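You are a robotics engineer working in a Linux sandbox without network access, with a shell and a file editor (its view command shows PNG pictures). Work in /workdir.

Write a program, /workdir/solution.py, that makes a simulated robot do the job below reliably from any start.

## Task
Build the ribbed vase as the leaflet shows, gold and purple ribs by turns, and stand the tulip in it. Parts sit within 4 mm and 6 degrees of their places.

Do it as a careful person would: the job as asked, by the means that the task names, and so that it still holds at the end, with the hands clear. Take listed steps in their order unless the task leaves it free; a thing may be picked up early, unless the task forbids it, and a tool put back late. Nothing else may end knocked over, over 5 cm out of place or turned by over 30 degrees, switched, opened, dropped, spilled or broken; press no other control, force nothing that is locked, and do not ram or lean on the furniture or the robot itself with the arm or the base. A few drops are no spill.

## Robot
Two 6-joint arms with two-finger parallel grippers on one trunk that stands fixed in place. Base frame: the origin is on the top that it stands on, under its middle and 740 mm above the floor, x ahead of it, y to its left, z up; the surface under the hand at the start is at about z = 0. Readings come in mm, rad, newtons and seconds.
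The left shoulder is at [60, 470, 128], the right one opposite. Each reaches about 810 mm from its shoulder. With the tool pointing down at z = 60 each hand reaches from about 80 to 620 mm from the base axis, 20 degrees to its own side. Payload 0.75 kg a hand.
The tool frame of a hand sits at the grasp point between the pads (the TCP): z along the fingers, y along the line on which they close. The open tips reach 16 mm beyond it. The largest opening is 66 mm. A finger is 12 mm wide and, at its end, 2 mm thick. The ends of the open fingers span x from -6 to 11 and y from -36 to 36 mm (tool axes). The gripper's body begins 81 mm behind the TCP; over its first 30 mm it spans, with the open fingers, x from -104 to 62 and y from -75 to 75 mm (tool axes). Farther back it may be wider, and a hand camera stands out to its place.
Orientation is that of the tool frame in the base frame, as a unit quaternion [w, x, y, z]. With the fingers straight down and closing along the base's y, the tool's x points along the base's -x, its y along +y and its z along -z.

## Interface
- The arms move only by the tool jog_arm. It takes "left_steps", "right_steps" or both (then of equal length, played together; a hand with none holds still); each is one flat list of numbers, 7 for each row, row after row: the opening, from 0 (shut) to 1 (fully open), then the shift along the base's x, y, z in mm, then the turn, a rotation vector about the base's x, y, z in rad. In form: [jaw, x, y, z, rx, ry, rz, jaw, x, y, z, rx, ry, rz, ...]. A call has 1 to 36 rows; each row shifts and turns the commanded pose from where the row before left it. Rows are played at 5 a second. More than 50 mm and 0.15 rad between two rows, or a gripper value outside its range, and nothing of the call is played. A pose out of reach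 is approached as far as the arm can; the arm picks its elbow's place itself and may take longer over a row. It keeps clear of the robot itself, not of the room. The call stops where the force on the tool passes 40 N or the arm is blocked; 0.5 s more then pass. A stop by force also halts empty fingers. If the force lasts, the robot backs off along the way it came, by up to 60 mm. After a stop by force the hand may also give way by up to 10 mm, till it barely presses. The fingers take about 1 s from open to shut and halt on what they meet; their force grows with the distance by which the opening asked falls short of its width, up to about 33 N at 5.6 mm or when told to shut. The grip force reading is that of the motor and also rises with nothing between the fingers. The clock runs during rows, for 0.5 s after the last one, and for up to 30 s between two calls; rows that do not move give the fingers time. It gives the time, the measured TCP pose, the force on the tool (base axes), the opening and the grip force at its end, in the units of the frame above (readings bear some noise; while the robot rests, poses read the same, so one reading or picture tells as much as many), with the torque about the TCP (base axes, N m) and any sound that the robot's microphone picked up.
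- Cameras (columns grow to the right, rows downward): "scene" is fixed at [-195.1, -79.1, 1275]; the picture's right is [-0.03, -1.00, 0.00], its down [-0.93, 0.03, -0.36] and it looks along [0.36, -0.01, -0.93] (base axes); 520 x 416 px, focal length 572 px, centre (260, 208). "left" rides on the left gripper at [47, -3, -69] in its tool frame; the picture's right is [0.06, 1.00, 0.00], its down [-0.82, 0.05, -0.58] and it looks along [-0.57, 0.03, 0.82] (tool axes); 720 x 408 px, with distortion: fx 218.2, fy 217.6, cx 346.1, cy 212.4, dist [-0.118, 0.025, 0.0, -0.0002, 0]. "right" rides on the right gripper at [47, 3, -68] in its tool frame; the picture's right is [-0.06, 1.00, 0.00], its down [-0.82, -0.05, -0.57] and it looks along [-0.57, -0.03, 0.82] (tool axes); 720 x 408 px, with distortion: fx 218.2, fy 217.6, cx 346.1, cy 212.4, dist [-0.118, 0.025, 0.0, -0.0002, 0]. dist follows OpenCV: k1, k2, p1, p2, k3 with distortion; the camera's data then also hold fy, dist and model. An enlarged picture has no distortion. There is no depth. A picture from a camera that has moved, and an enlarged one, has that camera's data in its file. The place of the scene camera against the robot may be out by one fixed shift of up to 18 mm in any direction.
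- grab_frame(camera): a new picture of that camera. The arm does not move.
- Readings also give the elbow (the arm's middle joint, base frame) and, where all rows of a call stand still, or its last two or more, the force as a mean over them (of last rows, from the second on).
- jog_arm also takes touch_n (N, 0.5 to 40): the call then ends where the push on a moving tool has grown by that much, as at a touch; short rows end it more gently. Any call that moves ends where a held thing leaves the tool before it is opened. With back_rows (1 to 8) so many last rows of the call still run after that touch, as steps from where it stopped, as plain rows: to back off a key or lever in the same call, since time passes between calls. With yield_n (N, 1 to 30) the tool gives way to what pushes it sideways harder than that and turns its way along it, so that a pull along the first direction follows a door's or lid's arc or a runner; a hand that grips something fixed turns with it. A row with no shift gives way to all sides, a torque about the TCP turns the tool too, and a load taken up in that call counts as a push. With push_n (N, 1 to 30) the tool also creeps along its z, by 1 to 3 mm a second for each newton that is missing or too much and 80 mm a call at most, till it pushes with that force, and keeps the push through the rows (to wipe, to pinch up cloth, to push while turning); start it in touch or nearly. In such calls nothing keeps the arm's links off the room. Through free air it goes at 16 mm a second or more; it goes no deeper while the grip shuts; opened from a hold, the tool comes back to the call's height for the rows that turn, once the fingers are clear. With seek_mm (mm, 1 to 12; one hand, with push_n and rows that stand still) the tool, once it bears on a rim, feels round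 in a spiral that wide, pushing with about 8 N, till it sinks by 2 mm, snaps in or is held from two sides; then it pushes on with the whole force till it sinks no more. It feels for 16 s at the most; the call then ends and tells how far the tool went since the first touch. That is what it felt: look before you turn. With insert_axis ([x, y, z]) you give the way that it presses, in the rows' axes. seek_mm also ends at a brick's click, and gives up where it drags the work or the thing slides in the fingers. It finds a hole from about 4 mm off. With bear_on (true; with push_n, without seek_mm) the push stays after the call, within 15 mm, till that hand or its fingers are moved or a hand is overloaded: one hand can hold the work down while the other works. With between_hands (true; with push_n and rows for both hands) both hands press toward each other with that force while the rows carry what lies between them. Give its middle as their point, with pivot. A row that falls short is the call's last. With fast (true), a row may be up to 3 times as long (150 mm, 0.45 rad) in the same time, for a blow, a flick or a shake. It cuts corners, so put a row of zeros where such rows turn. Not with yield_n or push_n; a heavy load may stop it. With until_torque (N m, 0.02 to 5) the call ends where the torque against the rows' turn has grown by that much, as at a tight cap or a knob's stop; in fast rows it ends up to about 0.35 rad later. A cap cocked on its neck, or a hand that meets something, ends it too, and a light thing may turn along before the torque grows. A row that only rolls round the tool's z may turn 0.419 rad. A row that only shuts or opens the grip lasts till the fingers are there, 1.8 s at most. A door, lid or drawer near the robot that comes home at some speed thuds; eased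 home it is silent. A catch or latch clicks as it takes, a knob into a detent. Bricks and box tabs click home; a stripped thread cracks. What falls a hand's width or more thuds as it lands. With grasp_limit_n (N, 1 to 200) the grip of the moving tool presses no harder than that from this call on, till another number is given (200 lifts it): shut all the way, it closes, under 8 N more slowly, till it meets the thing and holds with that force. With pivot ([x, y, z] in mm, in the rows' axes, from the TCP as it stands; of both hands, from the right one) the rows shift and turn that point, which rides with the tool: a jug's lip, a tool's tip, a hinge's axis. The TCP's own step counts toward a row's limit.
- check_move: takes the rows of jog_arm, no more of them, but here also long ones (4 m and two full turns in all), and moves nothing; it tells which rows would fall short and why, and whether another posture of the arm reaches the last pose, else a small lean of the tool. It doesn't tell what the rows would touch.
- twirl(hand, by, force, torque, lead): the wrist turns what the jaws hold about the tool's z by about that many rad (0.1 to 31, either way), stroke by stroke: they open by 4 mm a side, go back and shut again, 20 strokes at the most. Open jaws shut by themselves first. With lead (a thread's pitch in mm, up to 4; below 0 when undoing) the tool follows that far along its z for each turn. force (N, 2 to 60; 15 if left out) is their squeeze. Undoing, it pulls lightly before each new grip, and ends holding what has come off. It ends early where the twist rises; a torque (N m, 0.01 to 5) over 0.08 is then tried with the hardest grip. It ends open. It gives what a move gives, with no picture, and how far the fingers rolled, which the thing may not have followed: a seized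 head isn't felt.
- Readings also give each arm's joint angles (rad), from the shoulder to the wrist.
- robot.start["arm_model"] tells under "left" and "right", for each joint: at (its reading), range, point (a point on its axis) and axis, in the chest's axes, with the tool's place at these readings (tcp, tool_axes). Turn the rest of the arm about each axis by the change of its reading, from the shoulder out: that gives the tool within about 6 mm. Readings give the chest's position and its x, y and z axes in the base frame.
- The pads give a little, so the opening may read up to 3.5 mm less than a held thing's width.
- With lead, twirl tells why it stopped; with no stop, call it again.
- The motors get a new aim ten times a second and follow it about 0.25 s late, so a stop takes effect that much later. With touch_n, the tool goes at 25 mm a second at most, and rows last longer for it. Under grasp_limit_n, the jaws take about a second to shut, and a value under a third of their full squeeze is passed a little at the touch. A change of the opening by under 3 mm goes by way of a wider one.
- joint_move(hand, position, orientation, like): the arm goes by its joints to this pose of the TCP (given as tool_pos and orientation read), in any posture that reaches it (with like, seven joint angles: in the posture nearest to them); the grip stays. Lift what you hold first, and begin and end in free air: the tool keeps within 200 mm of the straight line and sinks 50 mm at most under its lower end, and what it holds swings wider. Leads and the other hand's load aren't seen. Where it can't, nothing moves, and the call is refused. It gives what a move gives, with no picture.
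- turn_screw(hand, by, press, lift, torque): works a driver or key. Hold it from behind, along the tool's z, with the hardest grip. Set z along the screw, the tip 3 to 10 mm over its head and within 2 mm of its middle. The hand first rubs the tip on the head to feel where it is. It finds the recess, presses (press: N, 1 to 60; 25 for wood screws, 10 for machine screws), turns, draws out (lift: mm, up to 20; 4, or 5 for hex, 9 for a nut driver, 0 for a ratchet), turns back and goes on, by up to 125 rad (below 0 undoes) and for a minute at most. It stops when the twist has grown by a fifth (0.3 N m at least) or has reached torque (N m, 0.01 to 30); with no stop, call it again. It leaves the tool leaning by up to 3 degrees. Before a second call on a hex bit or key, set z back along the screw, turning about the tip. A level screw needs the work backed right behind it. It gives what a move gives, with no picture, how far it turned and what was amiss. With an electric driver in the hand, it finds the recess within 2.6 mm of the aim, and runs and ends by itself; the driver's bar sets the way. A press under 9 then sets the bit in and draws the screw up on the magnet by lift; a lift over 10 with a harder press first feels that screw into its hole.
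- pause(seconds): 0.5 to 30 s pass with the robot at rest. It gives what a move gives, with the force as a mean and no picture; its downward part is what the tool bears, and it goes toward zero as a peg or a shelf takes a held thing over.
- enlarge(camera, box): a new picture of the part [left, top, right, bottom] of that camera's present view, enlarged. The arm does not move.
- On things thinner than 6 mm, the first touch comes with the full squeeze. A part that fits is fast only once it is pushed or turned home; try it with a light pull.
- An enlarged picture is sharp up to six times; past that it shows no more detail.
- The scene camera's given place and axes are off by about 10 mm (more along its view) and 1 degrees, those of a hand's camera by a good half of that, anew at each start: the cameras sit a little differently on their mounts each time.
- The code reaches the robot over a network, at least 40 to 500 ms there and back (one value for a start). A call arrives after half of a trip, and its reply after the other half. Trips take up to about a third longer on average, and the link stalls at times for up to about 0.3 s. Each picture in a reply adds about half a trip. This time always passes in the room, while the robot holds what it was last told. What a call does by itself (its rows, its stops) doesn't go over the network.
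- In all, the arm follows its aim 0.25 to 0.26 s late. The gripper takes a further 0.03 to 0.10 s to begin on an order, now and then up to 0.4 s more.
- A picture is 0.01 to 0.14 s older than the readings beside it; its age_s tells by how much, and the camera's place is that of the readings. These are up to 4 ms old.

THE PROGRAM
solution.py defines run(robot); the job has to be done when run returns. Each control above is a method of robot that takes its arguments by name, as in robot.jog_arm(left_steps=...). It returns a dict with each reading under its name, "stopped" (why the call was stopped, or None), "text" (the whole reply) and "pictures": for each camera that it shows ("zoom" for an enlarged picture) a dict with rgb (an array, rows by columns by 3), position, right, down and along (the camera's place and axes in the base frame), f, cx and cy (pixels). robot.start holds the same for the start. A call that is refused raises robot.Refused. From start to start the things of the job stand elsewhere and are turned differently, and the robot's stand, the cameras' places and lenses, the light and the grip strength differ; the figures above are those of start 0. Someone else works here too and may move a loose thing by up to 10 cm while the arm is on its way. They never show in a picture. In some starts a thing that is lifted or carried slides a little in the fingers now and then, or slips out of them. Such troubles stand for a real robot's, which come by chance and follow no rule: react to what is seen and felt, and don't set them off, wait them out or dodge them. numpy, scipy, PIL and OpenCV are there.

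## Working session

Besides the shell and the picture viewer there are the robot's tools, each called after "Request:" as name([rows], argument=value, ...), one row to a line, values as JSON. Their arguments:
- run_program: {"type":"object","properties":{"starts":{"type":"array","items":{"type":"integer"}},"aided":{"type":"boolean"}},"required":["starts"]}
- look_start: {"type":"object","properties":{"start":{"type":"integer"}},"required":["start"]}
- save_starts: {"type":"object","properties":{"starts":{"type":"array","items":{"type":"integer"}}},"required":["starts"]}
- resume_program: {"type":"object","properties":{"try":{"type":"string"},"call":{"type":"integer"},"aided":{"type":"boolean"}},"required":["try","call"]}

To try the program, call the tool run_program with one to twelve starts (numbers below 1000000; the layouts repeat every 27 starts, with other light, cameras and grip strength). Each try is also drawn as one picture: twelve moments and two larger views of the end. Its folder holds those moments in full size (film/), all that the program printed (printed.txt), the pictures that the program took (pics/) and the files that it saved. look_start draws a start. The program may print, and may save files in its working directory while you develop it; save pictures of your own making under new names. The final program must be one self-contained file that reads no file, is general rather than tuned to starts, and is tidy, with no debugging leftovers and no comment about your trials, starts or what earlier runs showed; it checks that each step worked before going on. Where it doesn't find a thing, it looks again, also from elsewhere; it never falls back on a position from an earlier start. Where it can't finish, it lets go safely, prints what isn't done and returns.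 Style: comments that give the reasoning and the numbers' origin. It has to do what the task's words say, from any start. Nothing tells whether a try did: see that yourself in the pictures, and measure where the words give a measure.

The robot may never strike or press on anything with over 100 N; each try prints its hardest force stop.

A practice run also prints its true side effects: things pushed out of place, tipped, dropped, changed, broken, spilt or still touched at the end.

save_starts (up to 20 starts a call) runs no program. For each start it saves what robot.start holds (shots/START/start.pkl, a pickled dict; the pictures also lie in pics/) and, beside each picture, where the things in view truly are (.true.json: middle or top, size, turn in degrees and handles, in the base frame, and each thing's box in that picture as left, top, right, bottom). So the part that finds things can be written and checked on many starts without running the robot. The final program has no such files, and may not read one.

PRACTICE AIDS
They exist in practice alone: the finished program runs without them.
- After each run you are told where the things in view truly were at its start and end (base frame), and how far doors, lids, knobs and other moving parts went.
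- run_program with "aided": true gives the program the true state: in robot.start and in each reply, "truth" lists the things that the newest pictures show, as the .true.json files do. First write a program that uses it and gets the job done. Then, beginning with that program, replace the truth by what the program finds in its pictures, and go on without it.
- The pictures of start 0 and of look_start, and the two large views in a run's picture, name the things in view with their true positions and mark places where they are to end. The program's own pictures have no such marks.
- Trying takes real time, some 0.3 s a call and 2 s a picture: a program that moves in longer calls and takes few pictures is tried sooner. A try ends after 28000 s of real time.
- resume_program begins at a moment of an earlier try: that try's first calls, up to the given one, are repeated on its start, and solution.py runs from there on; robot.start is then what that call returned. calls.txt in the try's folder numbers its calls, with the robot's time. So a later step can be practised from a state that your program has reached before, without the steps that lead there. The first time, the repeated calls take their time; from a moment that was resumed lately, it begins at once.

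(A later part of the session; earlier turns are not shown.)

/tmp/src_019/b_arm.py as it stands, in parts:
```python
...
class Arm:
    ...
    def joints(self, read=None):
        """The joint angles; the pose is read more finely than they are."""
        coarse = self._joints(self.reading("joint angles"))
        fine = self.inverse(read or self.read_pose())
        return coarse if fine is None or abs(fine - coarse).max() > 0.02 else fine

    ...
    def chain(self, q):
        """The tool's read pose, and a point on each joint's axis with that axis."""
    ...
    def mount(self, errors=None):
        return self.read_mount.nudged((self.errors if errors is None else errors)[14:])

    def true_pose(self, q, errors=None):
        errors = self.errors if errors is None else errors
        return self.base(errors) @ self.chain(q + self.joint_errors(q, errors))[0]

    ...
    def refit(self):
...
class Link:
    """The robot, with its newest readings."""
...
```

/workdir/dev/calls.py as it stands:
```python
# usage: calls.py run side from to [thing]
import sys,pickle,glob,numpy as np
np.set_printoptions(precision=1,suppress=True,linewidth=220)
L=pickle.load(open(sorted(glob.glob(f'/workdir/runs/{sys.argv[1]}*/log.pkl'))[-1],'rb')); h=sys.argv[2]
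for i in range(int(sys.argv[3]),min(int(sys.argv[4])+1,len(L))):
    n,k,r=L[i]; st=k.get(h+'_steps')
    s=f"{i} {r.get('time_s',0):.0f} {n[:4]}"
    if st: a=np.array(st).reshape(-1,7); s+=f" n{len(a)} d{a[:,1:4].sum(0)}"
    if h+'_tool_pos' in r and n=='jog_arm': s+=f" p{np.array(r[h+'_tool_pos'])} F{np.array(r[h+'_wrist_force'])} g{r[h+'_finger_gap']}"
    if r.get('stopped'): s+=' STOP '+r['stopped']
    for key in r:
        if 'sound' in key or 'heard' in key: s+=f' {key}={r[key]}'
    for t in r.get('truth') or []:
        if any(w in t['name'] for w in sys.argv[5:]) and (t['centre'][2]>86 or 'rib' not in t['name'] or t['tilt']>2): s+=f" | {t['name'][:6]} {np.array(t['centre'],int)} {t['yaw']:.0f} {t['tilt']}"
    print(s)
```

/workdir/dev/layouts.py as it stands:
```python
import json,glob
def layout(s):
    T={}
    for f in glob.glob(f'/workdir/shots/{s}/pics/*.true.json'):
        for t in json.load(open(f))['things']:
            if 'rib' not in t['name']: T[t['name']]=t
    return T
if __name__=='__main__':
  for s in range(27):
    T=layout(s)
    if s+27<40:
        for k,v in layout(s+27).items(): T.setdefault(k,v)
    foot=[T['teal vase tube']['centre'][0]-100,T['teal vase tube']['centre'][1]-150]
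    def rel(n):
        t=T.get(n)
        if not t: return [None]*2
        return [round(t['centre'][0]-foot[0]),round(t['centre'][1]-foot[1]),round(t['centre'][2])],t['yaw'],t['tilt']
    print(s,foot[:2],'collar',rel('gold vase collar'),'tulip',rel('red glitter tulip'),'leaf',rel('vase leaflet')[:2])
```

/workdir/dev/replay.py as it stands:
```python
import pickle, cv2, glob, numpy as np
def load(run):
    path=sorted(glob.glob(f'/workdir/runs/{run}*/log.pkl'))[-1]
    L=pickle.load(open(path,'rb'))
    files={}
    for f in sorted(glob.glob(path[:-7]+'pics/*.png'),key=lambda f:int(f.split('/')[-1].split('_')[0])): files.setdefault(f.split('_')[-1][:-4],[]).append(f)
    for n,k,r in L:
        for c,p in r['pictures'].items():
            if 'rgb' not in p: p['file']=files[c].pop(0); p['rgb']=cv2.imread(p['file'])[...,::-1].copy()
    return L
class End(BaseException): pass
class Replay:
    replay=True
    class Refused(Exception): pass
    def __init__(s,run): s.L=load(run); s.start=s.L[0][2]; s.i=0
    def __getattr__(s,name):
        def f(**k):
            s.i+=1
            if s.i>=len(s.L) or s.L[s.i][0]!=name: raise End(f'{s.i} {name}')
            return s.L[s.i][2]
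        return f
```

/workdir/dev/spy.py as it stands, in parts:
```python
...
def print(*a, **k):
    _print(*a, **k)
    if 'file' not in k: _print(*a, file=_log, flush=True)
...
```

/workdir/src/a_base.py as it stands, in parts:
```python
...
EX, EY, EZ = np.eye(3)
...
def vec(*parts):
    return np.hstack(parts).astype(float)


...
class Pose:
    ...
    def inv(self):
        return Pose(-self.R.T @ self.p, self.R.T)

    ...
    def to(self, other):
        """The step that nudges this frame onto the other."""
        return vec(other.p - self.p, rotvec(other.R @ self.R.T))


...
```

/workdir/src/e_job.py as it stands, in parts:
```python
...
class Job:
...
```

```bash
cd /workdir; python3 dev/calls.py 020_start3 left 219 262 2>&1 | cut -c1-220 | tail -50
```

```text
219 0 enla
220 553 jog_ p[219.5  60.1  89.7] F[ 0.2 -2.3 -0.2] g5.3
221 555 jog_ n8 d[-1.2  0.1 -1.1] p[216.9  61.1  87.6] F[-0.6  2.   1. ] g5.3
222 558 jog_ n9 d[  0.2 -18.8  -5. ] p[216.7  42.1  82.8] F[-2.5  2.4  1. ] g5.3
223 560 jog_ n6 d[ 0.3 -0.3 -6.1] p[218.6  40.9  76.5] F[ 2.3 -0.8 -0.3] g5.3
224 561 jog_ n5 d[-0.4  0.1 -3.3] p[217.   41.6  73.2] F[-0.7  3.7 -0.7] g5.3
225 563 jog_ n8 d[ 0.1 -0.1 -6.6] p[217.3  42.   68.3] F[-0.1  2.9 -0.4] g5.3
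226 565 jog_ n7 d[ 0.2  0.3 -4.5] p[217.9  41.4  68.1] F[-3.1  9.9  4.9] g5.3
227 567 jog_ n7 d[ 0.6 -0.9 -0.1] p[217.9  40.9  67.8] F[-3.6 11.   6.1] g5.3
228 569 jog_ n7 d[-0.9  0.7 13.8] p[217.3  41.   76.1] F[ 1.6 -2.8  1.1] g5.3
229 571 jog_ n5 d[ 0.   1.2 -2.6] p[217.4  43.8  74.2] F[-1.6  1.4 -0.8] g5.3
230 572 jog_ n5 d[-0.1 -0.5 -0.4] p[217.7  43.5  74.1] F[-0.7  1.9  0.6] g5.3
231 574 jog_ n5 d[-0.3 -0.3 -0.4] p[217.5  43.   74. ] F[-2.3  1.8  1.3] g5.3
232 576 jog_ n8 d[-0.1 -0.2 -7. ] p[218.9  40.5  70.1] F[0.3 2.2 2.9] g5.3
233 578 jog_ n8 d[ 1.  -1.  -2.5] p[219.8  39.4  70.3] F[0.2 2.6 4.5] g5.3
234 581 jog_ n8 d[-0.   0.   0.3] p[219.8  39.2  70.3] F[-0.6  0.7  1.7] g5.3
235 583 jog_ n7 d[-1.1  1.1 11.5] p[217.   42.5  72. ] F[ 1.2 -0.8 -0.3] g5.3
236 584 jog_ n5 d[ 0.  -2.4 -2.5] p[216.1  38.4  74.6] F[-1.8  3.6  0.2] g5.3
237 586 jog_ n5 d[ 0.5  0.9 -0.6] p[217.2  40.6  73.3] F[-1.6  1.5  1.9] g5.3
238 588 jog_ n8 d[ 0.  -0.2 -6.7] p[217.4  40.5  68. ] F[-2.3  8.3  1.8] g5.3
239 590 jog_ n7 d[ 0.4 -0.  -4.8] p[218.1  39.3  67.7] F[-2.1 10.6  8.2] g5.3
240 592 jog_ n7 d[ 0.6 -1.  -0.1] p[218.2  38.8  67.5] F[-4.8 11.2  8.5] g5.3
241 594 jog_ n7 d[-1.1  1.1 14.1] p[217.7  39.5  74. ] F[ 0.2 -0.4  0.1] g5.3
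242 596 jog_ n5 d[-1.2  1.2 -2.6] p[216.1  41.2  72. ] F[-1.   2.4  0.1] g5.3
243 598 jog_ n7 d[ 0.   0.1 -6. ] p[216.9  41.   67.6] F[ 2.  -1.2  0.6] g5.3
244 600 jog_ n7 d[ 1.1 -1.  -5. ] p[216.7  40.3  61.4] F[-0.6  0.1  0.3] g5.3
245 602 jog_ n8 d[-0.  -0.1 -6.4] p[217.1  39.9  55.4] F[-0.3 -1.1  0. ] g5.3
246 604 jog_ n7 d[ 0.2 -0.1 -4.8] p[217.5  39.7  55.1] F[-3.4  8.1  5. ] g5.3
247 606 jog_ n7 d[-0. -0.  0.] p[217.4  39.7  55. ] F[-5.6  8.4  6.7] g5.3
248 608 jog_ n7 d[-0. -0.  0.] p[217.6  39.4  55. ] F[-2.5  6.8  5. ] g5.3
249 610 jog_ n7 d[ 0.  0. -0.] p[217.4  38.9  54.9] F[-1.2  6.8  6.3] g5.3
250 612 jog_ n5 d[ 0.7 -1.6  4.4] p[217.2  38.7  54.9] F[-1.6  6.4  4.2] g5.3
251 614 jog_ n2 d[0. 0. 0.] p[216.7  39.   54.6] F[-2.   1.2  0. ] g16.5
252 616 jog_ n9 d[-1.1 17.  10.2] p[216.2  57.7  62.2] F[ 0.1  0.  -1.6] g16.5
253 619 jog_ n11 d[-0.8 37.1 25.4] p[218.6  91.8  91.5] F[ 2.  -3.  -0.8] g16.5
254 624 jog_ n7 d[-12.7  18.6  71.2] p[203.6 110.1 155.6] F[-0.6 -3.9 -5.4] g65.9
255 631 jog_ n36 d[ 80.8 -30.8  23.8] p[286.6  78.7 185.3] F[ 2.2 -1.   2.5] g65.9
256 0 grab
257 0 enla
258 634 jog_ n2 d[-12.5  -0.8  -0.6] p[275.8  76.9 175.5] F[10.2 -9.9  0.9] g65.9
259 642 jog_ n36 d[-155.2  -15.3  -31. ] p[118.9  63.8 149.6] F[-0.3  2.1 -3.5] g65.9
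260 0 grab
261 0 enla
262 650 jog_ n32 d[110.4 358.1 131. ] p[227.9 420.  289.1] F[ 0.7 -1.2  1.4] g65.9
```

```bash
cd /workdir; python3 - <<'E'
import pickle,numpy as np
L=pickle.load(open('runs/020_start3/log.pkl','rb'))
last=None
for i,(n,k,r) in enumerate(L):
    ts=r.get('truth') or []
    s=[(t['name'][:12],t['centre'],t['yaw']) for t in ts if 'board' in t['name'] or 'foot' in t['name']]
    if s and s!=last and len(s)==2: print(i,n,s); last=s
print([ (t['name'],t['centre'],t['size']) for t in L[0][2]['truth']])
print(L[230][2]['text'])
print(L[230][2].keys())
E
python3 dev/calls.py 020_start3 right 262 286 2>&1 | cut -c1-220 | tail -50
```

```text
1 jog_arm [('marble vase ', [215.0, 0.0, 19.0], -90.0), ('teal project', [240.0, 0.0, 22.0], -90.0)]
111 jog_arm [('marble vase ', [215.0, -1.0, 19.0], -90.0), ('teal project', [240.0, 0.0, 22.0], -90.0)]
162 jog_arm [('marble vase ', [216.0, -1.0, 19.0], -90.0), ('teal project', [240.0, 0.0, 22.0], -90.0)]
163 jog_arm [('marble vase ', [215.0, -1.0, 19.0], -90.0), ('teal project', [240.0, 0.0, 22.0], -90.0)]
227 jog_arm [('marble vase ', [216.0, -2.0, 19.0], -90.0), ('teal project', [240.0, -1.0, 22.0], -90.0)]
234 jog_arm [('marble vase ', [215.0, -2.0, 19.0], -90.0), ('teal project', [240.0, -1.0, 22.0], -90.0)]
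239 jog_arm [('marble vase ', [216.0, -4.0, 19.0], -90.0), ('teal project', [241.0, -2.0, 22.0], -90.0)]
240 jog_arm [('marble vase ', [216.0, -4.0, 19.0], -90.0), ('teal project', [241.0, -3.0, 22.0], -90.0)]
241 jog_arm [('marble vase ', [216.0, -3.0, 19.0], -89.0), ('teal project', [241.0, -3.0, 22.0], -90.0)]
245 jog_arm [('marble vase ', [216.0, -4.0, 19.0], -90.0), ('teal project', [241.0, -3.0, 22.0], -90.0)]
250 jog_arm [('marble vase ', [216.0, -5.0, 19.0], -89.0), ('teal project', [241.0, -3.0, 22.0], -90.0)]
299 jog_arm [('marble vase ', [217.0, -4.0, 19.0], -89.0), ('teal project', [241.0, -3.0, 22.0], -90.0)]
300 jog_arm [('marble vase ', [216.0, -4.0, 19.0], -89.0), ('teal project', [241.0, -3.0, 22.0], -90.0)]
351 jog_arm [('marble vase ', [217.0, -4.0, 19.0], -89.0), ('teal project', [241.0, -3.0, 22.0], -90.0)]
352 jog_arm [('marble vase ', [217.0, -3.0, 19.0], -89.0), ('teal project', [241.0, -3.0, 22.0], -90.0)]
358 jog_arm [('marble vase ', [217.0, -2.0, 19.0], -89.0), ('teal project', [241.0, -3.0, 22.0], -90.0)]
371 jog_arm [('teal project', [241.0, -3.0, 22.0], -90.0), ('marble vase ', [217.0, -2.0, 19.0], -89.0)]
381 jog_arm [('marble vase ', [217.0, -2.0, 19.0], -89.0), ('teal project', [241.0, -3.0, 22.0], -90.0)]
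418 jog_arm [('marble vase ', [217.0, -3.0, 19.0], -89.0), ('teal project', [241.0, -3.0, 22.0], -90.0)]
429 jog_arm [('teal project', [241.0, -3.0, 22.0], -90.0), ('marble vase ', [217.0, -3.0, 19.0], -89.0)]
445 jog_arm [('marble vase ', [217.0, -3.0, 19.0], -89.0), ('teal project', [241.0, -3.0, 22.0], -90.0)]
480 jog_arm [('teal project', [241.0, -3.0, 22.0], -90.0), ('marble vase ', [217.0, -3.0, 19.0], -89.0)]
497 jog_arm [('marble vase ', [217.0, -3.0, 19.0], -89.0), ('teal project', [241.0, -3.0, 22.0], -90.0)]
[('gold vase rib', [180.0, 135.0, 84.0], [55.0, 7.0, 146.0]), ('purple vase rib', [180.0, -135.0, 84.0], [55.0, 7.0, 146.0]), ('gold vase rib', [190.0, 190.0, 84.0], [55.0, 7.0, 146.0]), ('purple vase rib', [190.0, -190.0, 84.0], [55.0, 7.0, 146.0]), ('gold vase rib', [180.0, 245.0, 84.0], [55.0, 7.0, 146.0]), ('purple vase rib', [180.0, -245.0, 84.0], [55.0, 7.0, 146.0]), ('teal vase tube', [315.0, 150.0, 87.0], [24.0, 24.0, 158.0]), ('gold vase collar', [335.0, 75.0, 15.0], [59.0, 59.0, 13.0]), ('red glitter tulip', [338.0, -101.0, 19.0], [34.0, 34.0, 222.0])]
time_s: 572.5
left_tool_pos: [217.7, 43.5, 74.1]
left_orientation: [0.334, 0.611, 0.641, -0.324]
left_wrist_force: [-0.7, 1.9, 0.6]
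left_torque: [-0.02, -0.01, 0.02]
left_finger_gap: 5.3
left_finger_force: 32.8
left_joint angles: [1.047, 0.161, 0.0, 2.269, 2.011, 0.436, -2.332]
left_elbow: [113.0, 379.6, 417.3]
right_tool_pos: [229.4, -419.6, 290.2]
right_orientation: [0.001, -0.26, 0.966, -0.001]
right_wrist_force: [-0.8, -0.7, 1.1]
right_torque: [0.02, 0.0, 0.01]
right_finger_gap: 66.1
right_finger_force: 0.0
right_joint angles: [0.293, -0.576, 0.0, 1.885, -0.003, 1.831, -0.232]
right_elbow: [-49.7, -504.5, 410.1]
left joints allow a turn about the tool's z of: [0.698, -5.411]
chest position: [0.1, 0.1, 128.0]
chest axes: [[1.0, 0.0, 0.0], [0.0, 1.0, 0.0], [0.0, 0.0, 1.0]]
dict_keys(['stopped', 'text', 'time_s', 'left_tool_pos', 'left_orientation', 'left_wrist_force', 'left_torque', 'left_finger_gap', 'left_finger_force', 'left_joint angles', 'left_elbow', 'right_tool_pos', 'right_orientation', 'right_wrist_force', 'right_torque', 'right_finger_gap', 'right_finger_force', 'right_joint angles', 'right_elbow', "left joints allow a turn about the tool's z of", 'chest position', 'chest axes', 'truth', 'pictures'])
262 650 jog_ p[ 229.4 -419.5  290.2] F[ 0.4 -0.2  0.1] g66.1
263 652 jog_ n4 d[12.7 28.6 -7.5] p[ 241.2 -393.   282.8] F[-6.1 -3.3 -6. ] g26.0
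264 660 jog_ n36 d[ -24.8  204.8 -137.3] p[ 218.  -187.9  141.2] F[-0.1  0.7 -1.6] g26.0
265 0 grab
266 0 enla
267 663 jog_ n7 d[-2.2 -3.3 -4.9] p[ 215.7 -191.7  135.6] F[ 0.   1.3 -2.2] g26.0
268 666 jog_ n11 d[-21.6   1.7 -36.7] p[ 193.  -189.5  100.7] F[ 0.  -0.1 -0.6] g26.0
269 668 jog_ n7 d[-4.3 -0.  -8. ] p[ 188.3 -189.4   93.1] F[-3.7 -2.7 -3.2] g26.0
270 670 jog_ n6 d[-2.3 -0.1 -4.5] p[ 186.  -190.5   88.8] F[-4.6 -4.6 -2.4] g26.0
271 671 jog_ n2 d[0. 0. 0.] p[ 186.2 -190.8   88.8] F[1.9 0.7 1.5] g5.5
272 674 jog_ n10 d[-0.1 -1.  16.3] p[ 187.2 -190.3  102.6] F[ 2.1  3.  -2.6] g5.4
273 676 jog_ n9 d[-0.2 -0.4 16.1] p[ 186.9 -191.5  118.4] F[ 2.   2.2 -0.7] g5.9
274 684 jog_ n28 d[ 77.2 162.7  12.2] p[263.8 -27.9 126.4] F[-1.3 -1.3 -1.9] g5.9
275 0 grab
276 692 jog_ p[263.9 -28.  126.5] F[-0.4 -0.3 -0.9] g5.9
277 0 grab
278 0 enla
279 699 jog_ p[264.  -28.1 126.6] F[-1.3  0.5 -0.5] g5.9
280 0 grab
281 0 enla
282 0 grab
283 0 enla
284 0 grab
285 0 enla
286 707 jog_ p[264.  -28.2 126.6] F[-0.2 -0.2 -0.2] g5.9
```

```bash
cd /workdir; cat dev/env.py; cat dev/redo.py; cat dev/fake.py; ls runs/020_start3 | head -30
```

```text
import sys,glob; sys.path.insert(0,'/workdir/dev')
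exec(''.join(open(f).read() for f in sorted(glob.glob('/workdir/src/[a-e]_*.py'))))
from replay import *; from mont import mont
import time,pickle
np.set_printoptions(precision=1,suppress=True,linewidth=220)
class Rb: pass
def calib(run, upto=None):
    """replays the looks of a log through the calibration; gives arms and {call index: view}"""
    L=load(run); rb=Rb(); rb.start=L[0][2]; link=Link(rb)
    A={h:Arm(link,h) for h in ('left','right')}; V={}; O={h:[] for h in A}
    for h,a in A.items(): a.errors[:2]=[-250,60]; O[h].append(a.place_view(View(rb.start['pictures'][h]),8))
    for i,(n,k,r) in enumerate(L):
        if i==0: continue
        if upto and i>upto: break
        link.state.update(r)
        if n in('grab_frame','enlarge') and k['camera']!='scene':
            h=k['camera']; a=A[h]; v=a.place_view(View(r['pictures'][h if n=='grab_frame' else 'zoom']),1 if len(O[h])<7 else 0)
            v.side=h; v.q={s:b.joints() for s,b in A.items()}; v.gap={s:b.gap() for s,b in A.items()}; v.zoom=n=='enlarge'; v.truth=r.get('truth'); V[i]=v
            if len(O[h])<7:
                O[h].append(v)
                if len(O[h])==7: a.finger_points=finger_edge_points(O[h],a.read_mount); a.refit()
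    return L,A,V
def plane(v,frame,x0,x1,y0,y1,s):
    X,Y=np.meshgrid(np.arange(x0,x1,1/s),np.arange(y0,y1,1/s))
    uv=v.pixels(frame(np.stack([X,Y,0*X],-1))).astype(np.float32)
    return cv2.remap(np.ascontiguousarray(v.rgb[...,::-1]),uv[...,0],uv[...,1],cv2.INTER_CUBIC)
def fits(run):
    F=pickle.load(open(sorted(glob.glob(f'/workdir/runs/{run}*/fits.pkl'))[-1],'rb'))
    return F
def kind_of(colour): return {k.colour:k for k in (GOLD,PURPLE,TUBE,COLLAR,TULIP)}.get(colour)
def views_in(f):
    for v,b in f['views']: v.blockers=b
    return [v for v,b in f['views']]
def draw(v,colour,shape,pose,like=False):
    L=likeness(v,colour)
    im=np.ascontiguousarray(v.rgb[...,::-1]) if not like else np.dstack([(L*255).astype(np.uint8)]*3)
    im=im.copy(); pts,out,miss,clear,px=edges_near(v,L,pose,shape,3.0)
    for p,m,c in zip(v.pixels(pts),miss,clear):
        cv2.circle(im,(int(round(p[0])),int(round(p[1]))),1,(0,255,0) if c>.5 and abs(m)<.8+px else (0,0,255) if c>.5 else (255,128,0),-1)
    return im
# replays a run with the solution that made it and dumps every fit: redo.py run
import sys,glob,pickle,os; sys.path.insert(0,'/workdir/dev')
from replay import *
run_=sys.argv[1]; folder=sorted(glob.glob(f'/workdir/runs/{run_}*/log.pkl'))[-1][:-7]
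src=open(folder+'solution.py').read().split('# ======================= development only')[0]
exec(src)
rb=Replay(run_); FITS=[]; _fit=fit; JOB=[]
_init=Job.__init__
def init(s,r): _init(s,r); JOB.append(s)
Job.__init__=init
def fit(views,colour,shape,guess,spread,pivot=None):
    r=_fit(views,colour,shape,guess,spread,pivot); j=JOB[0]
    FITS.append(dict(i=rb.i,by=sys._getframe(1).f_code.co_name,views=[(v,list(Thing(b.shape,b.pose) for b in v.blockers)) for v in views],colour=colour,guess=guess,spread=spread,pivot=pivot,result=r,truth=j.link.state.get('truth'),
                     grip=j.grip,holder=j.holder and j.holder.side,errors=[a.errors.copy() for a in j.arms]))
    return r
_choose=Job.choose
def choose(*a):
    if rb.i>=len(rb.L)-1: raise End('log')
    return _choose(*a)
Job.choose=choose
try: run(rb)
except End as e: print('end',e)
pickle.dump(FITS,open(folder+'fits.pkl','wb')); print(len(FITS),'fits')
# kinematic stand-in: checks plans and routes on all layouts
exec(open('/workdir/dev/env.py').read())
from layouts import layout
def make(s):
    rb=Rb(); rb.start=pickle.load(open(f'/workdir/shots/{s}/start.pkl','rb'))
    T=layout(s)
    if s+27<40:
        for k,v in layout(s+27).items(): T.setdefault(k,v)
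    F=vec(T['teal vase tube']['centre'])-[100,150,87]; job=Job(rb)
    for a in job.arms:
        a.errors[:2]=-F[:2]; a.q=a.joints(); a.g=66.
        a.joints=lambda read=None,a=a:a.q; a.gap=lambda a=a:a.g
    lf=T.get('vase leaflet',{'centre':F+[295,0,0],'yaw':-90})
    job.furniture+=[Thing(STANDS,job.arms[1].base()),Thing(LEAFLET,Pose((lf['centre'][0]-F[0]-93,0,0),about(EZ,lf['yaw']+90)))]
    c,t=T['gold vase collar'],T['red glitter tulip']
    p=vec(c['centre'])-F; out=unit(vec(-1 if p[0]<-100 else int(p[0]>145),-int(p[1]<-300),0)+1e-9)
    R=turn(np.cross(EZ,out)*math.radians(c['tilt'])); job.parts[7].pose=Pose(p-R@[0,0,6.5],R)
    R=about(EZ,t['yaw'])@about(EX,t['tilt']); job.parts[8].pose=Pose(vec(t['centre'])-F-R@[0,0,111],R)
    return job,F
def go(job,arm,goal):
    q=arm.solve(goal,0.05) if isinstance(goal,Pose) else goal
    t=time.time(); c=None if q is None else route(arm,q,job.clearance(arm))
    if c is None: raise Trouble(f'no way line {sys._getframe(1).f_lineno} {arm.side} clear {job.clearance(arm)(arm.q):.0f} {q is not None and job.clearance(arm)(q)}')
    job.stat.append((len(c),time.time()-t)); arm.q=q; arm.g=arm.jaw*66 if arm is not job.holder else job.hold.grasp.width
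def grab(job,part,h):
    a,g=h.arm,h.grasp; giver=job.holder
    if not giver: job.park(job.other(a))
    a.jaw=g.opening/66; tool=part.pose@h.tool
    job.go(a,backed(tool,h.clear)); a.q=a.solve(tool if giver else tool.shifted(0,0,part.seat.gate[2] if part.seat else 40),0.05)
    old=job.hold; job.hold,job.held,job.grip=h,part,h.tool.inv(); a.g=g.width; a.jaw=0; part.seat=None
    if giver: giver.g=old.grasp.release; giver.jaw=giver.g/66; giver.q=giver.solve(backed(giver.pose(),old.clear),0.05); job.park(giver)
def view(job,part,out):
    o=job.other(job.holder); part.pose=job.holder.pose()@job.grip; vs=[]; o.jaw=1.
    for i in range(2):
        sc,q=job.viewpoints(o,part,(30,45,15),(0,15),vs)
        if q is None: out.append('NOVIEW'); break
        if sc<-9: out.append('v%.0f'%sc)
        vs.append((o.true_pose(q)@o.mount()).p)
        try: job.go(o,q)
        except Trouble: out.append('NOWAY')
def tell(g): return f"h{g.tool.p[2]:.0f}t{round(math.degrees(math.acos(-g.tool.R[2,2]))*np.sign(-g.tool.R[0,2]+1e-9))}"
def play(job,part,seat,out):
    for k in range(5):
        t=time.time(); p=job.choose(part,seat); a=p.hold.arm; g=p.hold.grasp
        out.append(f'{a.side[0]}>{p.seat.name}({p.score:.0f} {tell(g)}{" d%d"%p.drop if p.drop else ""}'+(f" room{room_between(p.hold,p.taker):.0f}" if p.taker else '')+')')
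        job.tp+=time.time()-t
        if not job.held: grab(job,part,p.hold)
        job.go(a,p.seat.pose.shifted(p.seat.gate)@p.spin@p.hold.tool)
        if p.seat.name!='mat': view(job,part,out)
        if p.taker: grab(job,part,p.taker); continue
        job.park(job.other(a)); home=p.seat.pose@p.spin@p.hold.tool
        job.go(a,home.shifted(p.seat.gate))
        job.hold=job.held=None; part.pose,part.seat=p.seat.pose,p.seat if p.seat.entries else None
        a.q=a.solve(backed(home.shifted(0,0,p.drop),p.hold.clear)); a.g=g.release; a.jaw=a.g/66
        if p.seat.name==seat.name: return
if __name__=='__main__':
  Job.go=go
  for s in map(int,sys.argv[1:]):
    job,F=make(s); job.stat=[]; job.tp=0; out=[]; t=time.time()
    try:
        for part,angle in zip(job.parts,(270,30,150,90,330,210)): play(job,part,job.slot(angle),out)
        for part in job.parts[6:]: play(job,part,job.middle_seat(part),out)
        job.leave()
    except Trouble as e: out.append(str(e))
    print(s,F[:2],' '.join(out),'| legs',max(c for c,_ in job.stat),'t route %.0f plan %.0f all %.0f'%(sum(c for _,c in job.stat),job.tp,time.time()-t),flush=True)
calls.txt
film
film.png
job122.pkl
job173.pkl
job18.pkl
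job261.pkl
job315.pkl
job368.pkl
job428.pkl
job478.pkl
job72.pkl
log.pkl
pics
printed.txt
solution.py
spy.txt
```

```bash
cd /workdir; cat > dev/jobs.py <<'E'
exec(open('/workdir/dev/env.py').read())
import types
_mod=types.ModuleType('sol'); sys.modules['sol']=_mod
for _c in (Pose,View,Arm,Link,Shape,Thing,Part,Seat,Job,Hold,Grasp): setattr(_mod,_c.__name__,_c)
_named={k:v for k,v in list(globals().items()) if isinstance(v,(Shape,Kind))}
_named.update({k+'.shape':v.shape for k,v in list(_named.items()) if isinstance(v,Kind)})
def job_at(path):
    link=Link.__new__(Link)
    class U(pickle.Unpickler):
        def persistent_load(s,k): return link if k=='link' else _named[k]
    d,state=U(open(path,'rb')).load(); link.state=state
    j=Job.__new__(Job); j.__dict__.update(d); return j
E
cat > /tmp/r.py <<'E'
exec(open('/workdir/dev/jobs.py').read())
j=job_at(sys.argv[1])
for a in j.arms:
    fx=a.fixes; a.fixes=list(fx[:6]); a.refit(); a.refit(); out=[]
    for f in fx[6:]:
        g=a.true_pose(f[0])@a.mount(); m=g.to(f[2])
        # planar miss at the mat
        r=f[3]@m; J=f[3][:,:2]; s=np.linalg.lstsq(J,r,rcond=None)[0]
        out.append(f"({m[0]:.1f},{m[1]:.1f},{m[2]:.1f}|{s[0]:.1f},{s[1]:.1f} x{r@r:.0f})")
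        a.fixes.append(f); a.refit()
    print(a.side,' '.join(out))
E
python3 /tmp/r.py runs/020_start3/job478.pkl;  python3 /tmp/r.py runs/020_start1/job531.pkl
```

```text
left (-0.0,1.4,-0.2|-0.2,1.1 x57) (0.6,-0.3,-0.6|0.2,-0.1 x33) (-0.1,-1.4,0.8|0.1,-0.9 x38) (-0.3,-1.0,0.2|-0.1,-0.6 x20) (-0.3,-0.6,0.2|-0.3,-0.5 x19) (-0.6,0.8,-0.8|-0.3,0.5 x46) (-0.0,-0.1,-0.4|-0.1,-0.2 x9) (0.8,-0.2,0.0|0.7,-0.2 x16) (0.2,0.1,-0.3|0.2,0.0 x4) (-0.4,0.6,-0.2|-0.2,0.4 x13) (0.7,0.3,-0.6|-0.1,0.5 x42) (0.2,-0.3,0.2|0.2,-0.3 x8) (0.2,-0.2,0.1|0.2,-0.2 x5) (0.2,-0.0,-0.1|0.2,-0.0 x9) (-0.5,0.3,-0.6|-0.4,0.2 x13) (-0.5,-0.0,-0.1|-0.5,0.0 x21) (-0.7,0.8,-0.5|-0.3,0.7 x52) (-0.1,-0.1,-0.8|-0.1,-0.2 x25) (-1.1,0.9,-0.3|-0.7,0.6 x28) (-1.3,0.4,-0.6|-1.0,0.3 x74) (-0.3,-0.3,-0.2|-0.3,-0.4 x22) (-0.2,-0.4,-0.2|-0.2,-0.4 x14) (-0.6,-0.3,-0.4|-0.5,-0.4 x28) (-0.3,-0.2,0.7|-0.0,0.2 x16) (-0.2,0.3,0.7|-0.1,0.6 x21) (-1.0,0.0,-0.4|-0.6,0.0 x17) (-0.8,0.2,-0.0|-0.7,0.3 x21) (-1.8,1.2,-0.5|-1.0,0.5 x27) (0.5,-1.0,1.0|0.8,-0.3 x18) (-1.1,1.7,0.2|-0.0,0.6 x4) (0.7,-1.2,2.1|-0.7,-0.5 x33) (-0.1,-0.1,1.3|-0.0,0.8 x15) (-0.2,-1.5,1.4|-0.3,-1.5 x118) (-0.4,-0.4,0.7|-0.3,-0.4 x23) (-0.3,-0.1,0.5|-0.3,-0.1 x10) (-0.9,3.1,0.6|-0.9,3.1 x220) (-0.8,2.9,0.3|-0.8,2.9 x211) (-1.7,3.8,-0.6|-1.5,3.6 x352) (-1.4,3.6,-0.9|-1.3,3.4 x307) (-0.4,2.2,0.6|-0.3,2.6 x124) (0.0,2.7,0.5|-0.1,2.8 x185) (-1.0,2.8,0.6|-1.0,3.1 x191) (-0.6,3.1,0.7|-0.8,3.2 x198) (-0.8,2.6,0.6|-0.8,2.9 x173) (-1.0,2.5,0.9|-1.0,2.7 x221) (-2.3,4.1,-0.9|-1.7,3.6 x306) (-2.6,3.5,0.7|-2.3,3.5 x283) (-1.1,2.4,0.7|-0.9,2.2 x123) (-1.3,3.0,1.0|-1.0,3.2 x241) (-0.9,2.5,0.7|-1.0,2.8 x165) (-1.4,2.4,1.0|-1.3,2.6 x237) (0.4,2.5,-0.9|-0.4,1.9 x106) (0.4,2.1,-0.4|0.2,1.9 x156) (3.7,3.9,0.3|0.0,1.9 x30) (-2.6,0.3,1.1|-0.5,1.9 x114) (-1.5,2.6,-0.7|-1.1,2.3 x150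) (-1.2,2.1,-0.2|-1.2,2.1 x140) (-1.0,1.7,0.3|-1.1,2.2 x136) (-0.8,2.1,0.2|-0.8,2.2 x116) (-0.2,1.3,0.4|-0.1,1.6 x66) (-0.1,1.1,0.4|-0.0,1.4 x60) (-0.4,1.4,-0.3|-0.2,1.4 x50) (0.4,1.7,-0.7|0.2,1.5 x84) (-0.1,1.3,-0.5|-0.2,1.3 x46) (-0.0,1.2,-0.4|-0.2,1.2 x42) (-1.2,2.0,0.3|-0.9,1.7 x87) (-0.3,1.2,0.2|-0.5,1.2 x39) (-0.6,1.8,1.9|-0.4,1.4 x54) (-0.9,1.5,0.4|-1.0,1.8 x76) (-1.1,2.3,1.1|-1.1,2.4 x184)
right (0.2,1.2,2.2|-0.3,2.2 x232) (1.6,1.3,1.4|1.0,1.3 x127) (0.3,0.9,1.4|-0.2,1.2 x65) (0.2,1.1,1.0|0.2,1.0 x62) (-0.5,-0.4,-0.4|-0.2,-0.2 x49) (0.0,-1.1,0.4|0.0,-1.0 x29) (-0.1,-0.0,-0.9|0.5,0.3 x20) (-0.2,-0.4,0.4|-0.1,-0.5 x10) (-0.4,0.0,-0.8|0.2,0.4 x13) (-0.4,0.2,0.3|-0.3,0.1 x15) (0.2,1.3,-0.4|-0.1,0.7 x21) (0.4,-0.5,0.1|0.2,-0.5 x11) (-0.5,0.4,0.5|-0.6,1.1 x62) (-0.4,-0.5,0.9|-0.8,0.0 x31) (-0.3,0.2,0.3|-0.3,0.5 x20) (-0.2,0.4,0.1|-0.2,0.4 x7) (0.2,0.5,-2.1|-1.1,0.8 x93) (0.4,0.4,-1.7|-0.4,0.4 x144) (2.4,-0.4,3.3|2.0,0.6 x109) (-0.3,0.0,3.3|0.6,1.2 x396) (0.8,-0.0,2.4|0.6,0.3 x180) (1.1,0.7,-0.2|0.5,1.2 x54) (1.0,0.8,0.3|0.7,0.7 x35) (1.0,0.4,-0.5|0.3,0.9 x33) (0.8,0.7,-0.4|0.6,0.8 x56) (-1.7,2.9,-0.9|-2.1,3.1 x340) (-1.4,2.8,-1.2|-1.9,2.8 x329) (-1.4,3.1,-0.2|-1.5,3.2 x299) (-1.4,3.0,-0.2|-1.5,3.1 x275) (-1.0,2.9,-0.5|-1.1,2.9 x273) (-1.6,3.2,0.4|-1.8,2.8 x247) (-1.8,2.7,0.4|-1.8,2.6 x219) (-1.1,2.4,-0.5|-1.3,2.5 x164) (-0.9,2.4,-0.6|-1.0,2.3 x163) (-0.8,2.9,-0.5|-1.1,3.2 x280) (-0.6,3.1,-0.5|-0.8,3.1 x268) (-1.2,3.3,0.8|-1.3,3.3 x324) (-1.2,3.1,0.7|-1.3,3.2 x290) (-1.1,3.2,0.8|-1.2,3.2 x295) (-1.8,2.2,-0.2|-2.0,2.4 x197) (-1.4,1.8,0.1|-1.6,1.8 x131) (0.3,2.6,1.7|-0.2,2.7 x194) (-0.2,1.7,2.1|-0.5,1.6 x201) (-0.5,0.8,0.0|-0.3,0.1 x7) (-1.1,0.1,1.1|0.2,-1.1 x20) (-0.4,2.5,0.4|0.3,2.6 x95) (-1.3,1.9,0.9|0.6,1.4 x37) (-0.3,2.1,0.5|0.3,2.3 x74) (-0.1,2.8,1.3|-0.1,2.4 x188)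 (0.9,1.9,-0.8|-0.4,1.6 x50) (0.4,0.7,-0.7|-0.1,0.2 x4) (-1.5,0.9,-0.1|-1.3,0.7 x39)
left (-1.3,2.0,0.2|-0.8,1.1 x113) (0.2,0.0,-0.6|-0.1,0.2 x13) (-0.9,-1.4,0.8|-0.4,-0.6 x49) (-0.9,-1.1,0.4|-0.4,-0.4 x24) (-0.7,-0.8,0.2|-0.4,-0.4 x18) (-1.0,-0.3,-1.0|-0.8,-0.5 x47) (-0.3,-0.6,-1.1|-0.2,-0.5 x36) (-0.6,-0.0,-0.5|-0.5,0.1 x15) (-0.7,-0.1,-0.4|-0.5,0.1 x19) (-0.8,0.2,0.9|-0.0,0.2 x17) (-1.8,2.0,-2.2|-0.7,0.9 x71) (-1.1,0.6,-0.9|-0.9,0.7 x45) (0.6,-0.7,0.8|0.5,0.1 x19) (-0.0,1.0,0.8|0.1,1.1 x41) (0.4,-0.9,0.6|0.3,-0.1 x13) (0.0,0.6,1.0|0.1,0.7 x35) (-0.5,0.8,-1.1|-0.3,0.7 x45) (-0.6,0.4,-1.3|-0.4,0.4 x69) (-0.2,-0.1,-0.6|-0.0,-0.2 x15) (-0.2,0.1,-0.8|-0.0,-0.1 x19) (-0.2,-0.2,-0.7|-0.2,-0.2 x14) (-0.1,-0.3,0.5|0.0,-0.1 x9) (0.0,0.1,0.5|0.0,0.3 x9) (-0.6,-0.0,-0.3|-0.5,0.1 x11) (-0.6,0.1,-0.1|-0.5,0.2 x15) (-0.4,-0.3,2.0|-0.1,0.4 x20) (0.9,0.9,2.8|-0.5,0.9 x10) (-2.1,0.2,-1.0|-1.6,1.1 x51) (-2.1,0.6,-0.6|-1.8,0.8 x84) (-3.3,0.1,-1.3|-0.8,0.2 x21) (-1.9,0.3,-0.6|-0.6,0.4 x23) (0.1,0.2,-0.1|0.5,0.0 x19) (0.1,0.2,-0.4|0.4,-0.1 x15) (0.5,-0.4,-0.0|0.6,-0.3 x17) (-0.4,0.7,-0.8|-0.3,0.7 x26) (0.0,0.5,-1.0|0.1,0.4 x29) (-0.5,0.2,-0.6|-0.3,0.2 x12) (-0.3,0.2,-0.1|-0.2,0.4 x13) (0.4,-0.6,1.4|0.7,-0.1 x32) (1.1,-0.2,1.9|0.6,-0.1 x36) (-0.1,-0.1,0.0|0.1,-0.2 x4) (0.4,-0.0,0.3|0.1,0.1 x5) (-0.2,0.1,-0.1|0.0,-0.1 x4) (-0.2,-0.4,0.4|-0.2,-0.3 x10) (-0.8,0.5,-0.6|-0.8,0.4 x18) (-1.0,0.5,-0.4|-0.9,0.5 x28) (-0.2,-0.6,0.6|-0.2,0.0 x9) (-0.5,0.8,1.0|-0.6,0.8 x26) (-0.2,-0.5,0.6|-0.2,0.0 x9) (-0.0,-0.0,1.2|-0.1,0.3 x43) (-0.9,-0.8,1.2|-0.2,-0.2 x12) (-0.6,0.1,2.4|-0.7,0.8 x51) (-2.6,-0.7,-1.0|-1.0,0.2 x21) (-3.2,0.3,0.4|-2.0,1.0 x53) (-3.1,0.2,-1.4|-0.9,0.3 x20) (-2.4,0.1,0.3|-2.3,0.2 x166) (-0.3,-1.0,1.0|-0.2,-0.3 x12) (-0.2,0.8,2.0|-0.5,1.2 x82) (-0.9,1.0,-1.3|-0.6,0.7 x35)
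right (-1.9,0.6,-2.2|-1.2,-0.6 x206) (-0.7,-0.1,-2.1|-0.2,-0.2 x101) (-1.3,0.8,-0.3|-0.8,0.4 x56) (-0.8,0.9,-0.2|0.6,0.2 x49) (-0.8,0.2,-0.5|-0.4,0.2 x21) (-0.6,0.5,0.6|-0.2,0.3 x43) (-0.4,1.5,1.1|-1.4,1.0 x70) (-0.3,2.2,2.6|-0.3,0.1 x43) (-0.6,1.2,2.9|-0.3,-0.9 x31) (-0.3,3.9,3.1|-1.0,0.4 x39) (-0.9,2.1,2.6|-0.5,0.3 x56) (0.3,-1.0,-0.8|0.8,-1.0 x68) (-0.1,-0.6,-0.5|0.5,-0.5 x37) (-0.1,-0.3,-0.5|0.1,-0.3 x22) (0.3,1.3,0.9|0.5,0.9 x60) (0.2,1.0,0.7|0.3,1.0 x68) (0.4,0.6,1.2|0.8,0.3 x29) (0.2,0.5,1.3|0.5,0.3 x65) (-1.5,0.4,-0.4|-0.9,-0.0 x27) (-1.6,0.1,-0.1|-1.2,-0.1 x74) (-1.5,-0.4,-2.1|-0.7,-0.8 x46) (-0.7,-0.0,-2.2|-0.5,-1.4 x80) (-1.2,-0.4,-1.6|-0.6,-0.5 x25) (-0.7,0.3,-1.7|-0.4,-0.1 x110) (-0.2,-0.3,1.9|-0.0,-0.3 x71) (-0.2,-0.2,1.5|-0.0,-0.1 x50) (-3.5,2.8,-0.0|-2.0,0.3 x63) (-1.3,0.3,-2.7|-0.3,-0.2 x80) (-1.1,-0.1,-3.2|-0.4,-0.7 x116) (-1.3,1.1,-1.2|-0.5,0.9 x61) (-0.8,0.7,-0.9|-0.5,0.5 x45) (-1.1,1.0,-1.1|-0.4,0.9 x49) (-1.2,0.7,-1.2|-0.9,0.7 x109) (0.2,-0.7,0.8|0.5,-0.2 x101) (1.9,0.2,0.4|0.7,0.2 x51) (0.5,0.1,-0.1|0.7,0.4 x51) (0.4,0.4,-0.1|0.6,0.5 x37) (-0.2,-0.2,0.0|0.1,0.0 x63) (0.5,1.0,0.7|0.6,0.7 x32) (-0.1,0.6,0.9|0.5,0.3 x46) (0.3,0.7,1.0|0.5,0.6 x31) (0.6,0.7,0.9|0.6,0.6 x40) (-0.1,-1.1,-0.9|0.4,-0.6 x80) (-0.1,-0.5,-0.7|0.1,-0.6 x81) (-0.4,0.2,-1.2|0.1,0.3 x43) (-0.6,0.1,-1.3|0.0,0.2 x49) (-0.3,0.4,-1.0|-0.2,0.3 x62) (-0.4,0.2,0.8|-0.1,-0.2 x25) (-0.2,0.1,1.0|-0.1,-0.2 x47) (-1.5,-1.1,-1.8|-0.9,-1.2 x118) (-1.6,-1.2,-1.7|-1.1,-0.9 x154) (1.9,1.0,-0.5|1.1,1.2 x59) (0.8,1.2,0.6|0.8,1.0 x55) (-6.6,1.8,-0.5|-1.4,-0.2 x267) (-0.7,0.4,-0.8|-0.4,0.3 x23) (-0.5,0.1,-0.7|-0.2,-0.0 x21) (0.0,0.6,0.8|0.1,0.3 x18) (-0.5,0.5,1.0|0.3,0.1 x39) (1.9,-0.1,0.5|2.0,0.1 x112) (0.6,-0.4,-0.7|1.6,-0.1 x182) (1.5,-1.8,0.9|1.5,-0.7 x171) (1.1,-1.9,1.1|1.5,-0.8 x239) (1.7,-2.0,0.9|1.6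,-0.8 x211) (1.4,-1.8,1.1|1.5,-0.8 x224) (0.9,-1.6,0.8|1.1,-0.4 x127) (0.5,-1.4,1.2|0.8,-0.5 x179) (0.5,-0.3,0.2|0.8,-0.1 x61) (-0.2,-0.6,-0.7|0.7,-0.1 x112) (1.6,-1.5,0.5|1.3,-0.5 x161) (1.0,-1.1,0.6|1.2,-0.6 x166) (-0.9,-1.0,0.1|-0.5,-0.5 x26) (1.0,0.7,0.7|0.5,0.4 x29) (0.4,0.4,2.2|0.6,0.7 x62) (-0.6,0.6,0.7|-0.4,0.4 x22) (-1.2,0.4,1.1|-0.7,0.2 x61)
```

```bash
cd /workdir; cat > /tmp/k.py <<'E'
exec(open('/workdir/dev/jobs.py').read())
import re
for run in sys.argv[1:]:
    L=pickle.load(open(f'runs/{run}/log.pkl','rb')); j=job_at(sorted(glob.glob(f'runs/{run}/job*.pkl'))[-1])
    side=None
    for line in open(f'runs/{run}/spy.txt'):
        m=re.search(r'choose .* (left|right)>.* at \[(.*?)\] z \[(.*?)\]',line)
        if m: side=m[1]; at=vec([float(x) for x in m[2].split()])
        m=re.search(r'#(\d+)\] lower',line)
        if m:
            r=L[int(m[1])][2]; j.link.state.update(r); a=j.arms[side=='right']; q=a.joints()
            tool,pts,axes=a.chain(q); tip=tool.p-EZ*(at[2]+15)
            J=np.cross(axes,tip-pts).T/1000; K=np.linalg.inv(J/a.SERVO@J.T)/1000
            print(run,m[1],side,'q',q,'K ez*6',6*K[:,2],'F',vec(r[side+'_wrist_force']))
E
python3 /tmp/k.py 020_start1 020_start3
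```

```text
020_start1 107 left q [-1.1  0.8  0.9 -0.3  1.   0.7] K ez*6 [-0.5  1.4  2.1] F [-2.7  6.6 -1.9]
020_start1 181 right q [ 1.   0.8  0.8 -0.   1.5 -2.7] K ez*6 [-0.5 -0.7  2.4] F [-0.2  0.8 -0.1]
020_start1 230 left q [-1.2  0.8  1.   0.2  1.2 -0.7] K ez*6 [-0.7  1.3  2.5] F [ 1.  -2.6  8.6]
020_start1 304 left q [-0.9  0.6  1.5 -1.   0.6 -1.7] K ez*6 [-1.3  2.9  3.2] F [-0.1  1.4  3. ]
020_start1 357 right q [0.8 0.8 1.  0.5 1.5 1.2] K ez*6 [-0.3 -1.   2.5] F [-5.7 -5.8 -0.7]
020_start1 406 right q [ 1.2  0.4  1.7 -0.5  0.7  0.9] K ez*6 [-1.5 -2.2  3.9] F [-2.1 -2.9  4.5]
020_start1 461 right q [ 1.4  0.5  1.4 -1.1  1.2 -1.4] K ez*6 [-1.3 -1.2  2.7] F [-0.2  2.  -1.4]
020_start1 520 right q [ 1.   0.7  0.9 -0.   1.6  2.5] K ez*6 [-0.4 -0.6  2.4] F [1.5 3.  0.7]
020_start1 573 right q [0.6 0.8 1.3 1.5 1.7 1. ] K ez*6 [-0.4 -1.3  2.1] F [-2.9 -2.5 -0.5]
020_start3 62 left q [-1.2  0.7  1.2 -0.1  1.   0.4] K ez*6 [-0.4  1.6  2.8] F [-0.2  0.  -0.2]
020_start3 112 left q [-1.2  0.7  1.1 -0.   1.3  1.4] K ez*6 [-0.4  1.1  2.9] F [-2.9  5.3  5.9]
020_start3 163 left q [-1.3  0.6  1.2  0.   1.2 -0.8] K ez*6 [-0.3  1.2  3.1] F [-2.3 11.7 -2.4]
020_start3 249 left q [-1.1  0.4  2.1 -2.2  0.5  2.5] K ez*6 [-2.   6.3  6. ] F [-1.2  6.8  6.3]
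020_start3 305 right q [ 1.   0.7  1.2  0.6  1.3 -1.8] K ez*6 [-0.2 -1.3  2.7] F [-4.7 -6.8 -1.2]
020_start3 358 right q [ 1.5  0.5  1.6 -0.5  0.8  1.2] K ez*6 [-1.  -2.2  3.8] F [-1.5 -2.6  2.9]
020_start3 417 left q [-1.6  0.4  1.7  1.3  0.9  1.3] K ez*6 [-1.3  2.4  3.3] F [ 1.1  0.  -0.7]
020_start3 468 left q [-1.3  0.7  0.9  0.   1.5 -0.8] K ez*6 [-0.2  0.7  2.4] F [ 1.8 -8.1  4.6]
020_start3 523 right q [0.8 0.9 1.1 1.5 1.8 1.1] K ez*6 [-0.1 -1.3  2. ] F [ 0.  -1.1  0.6]
```

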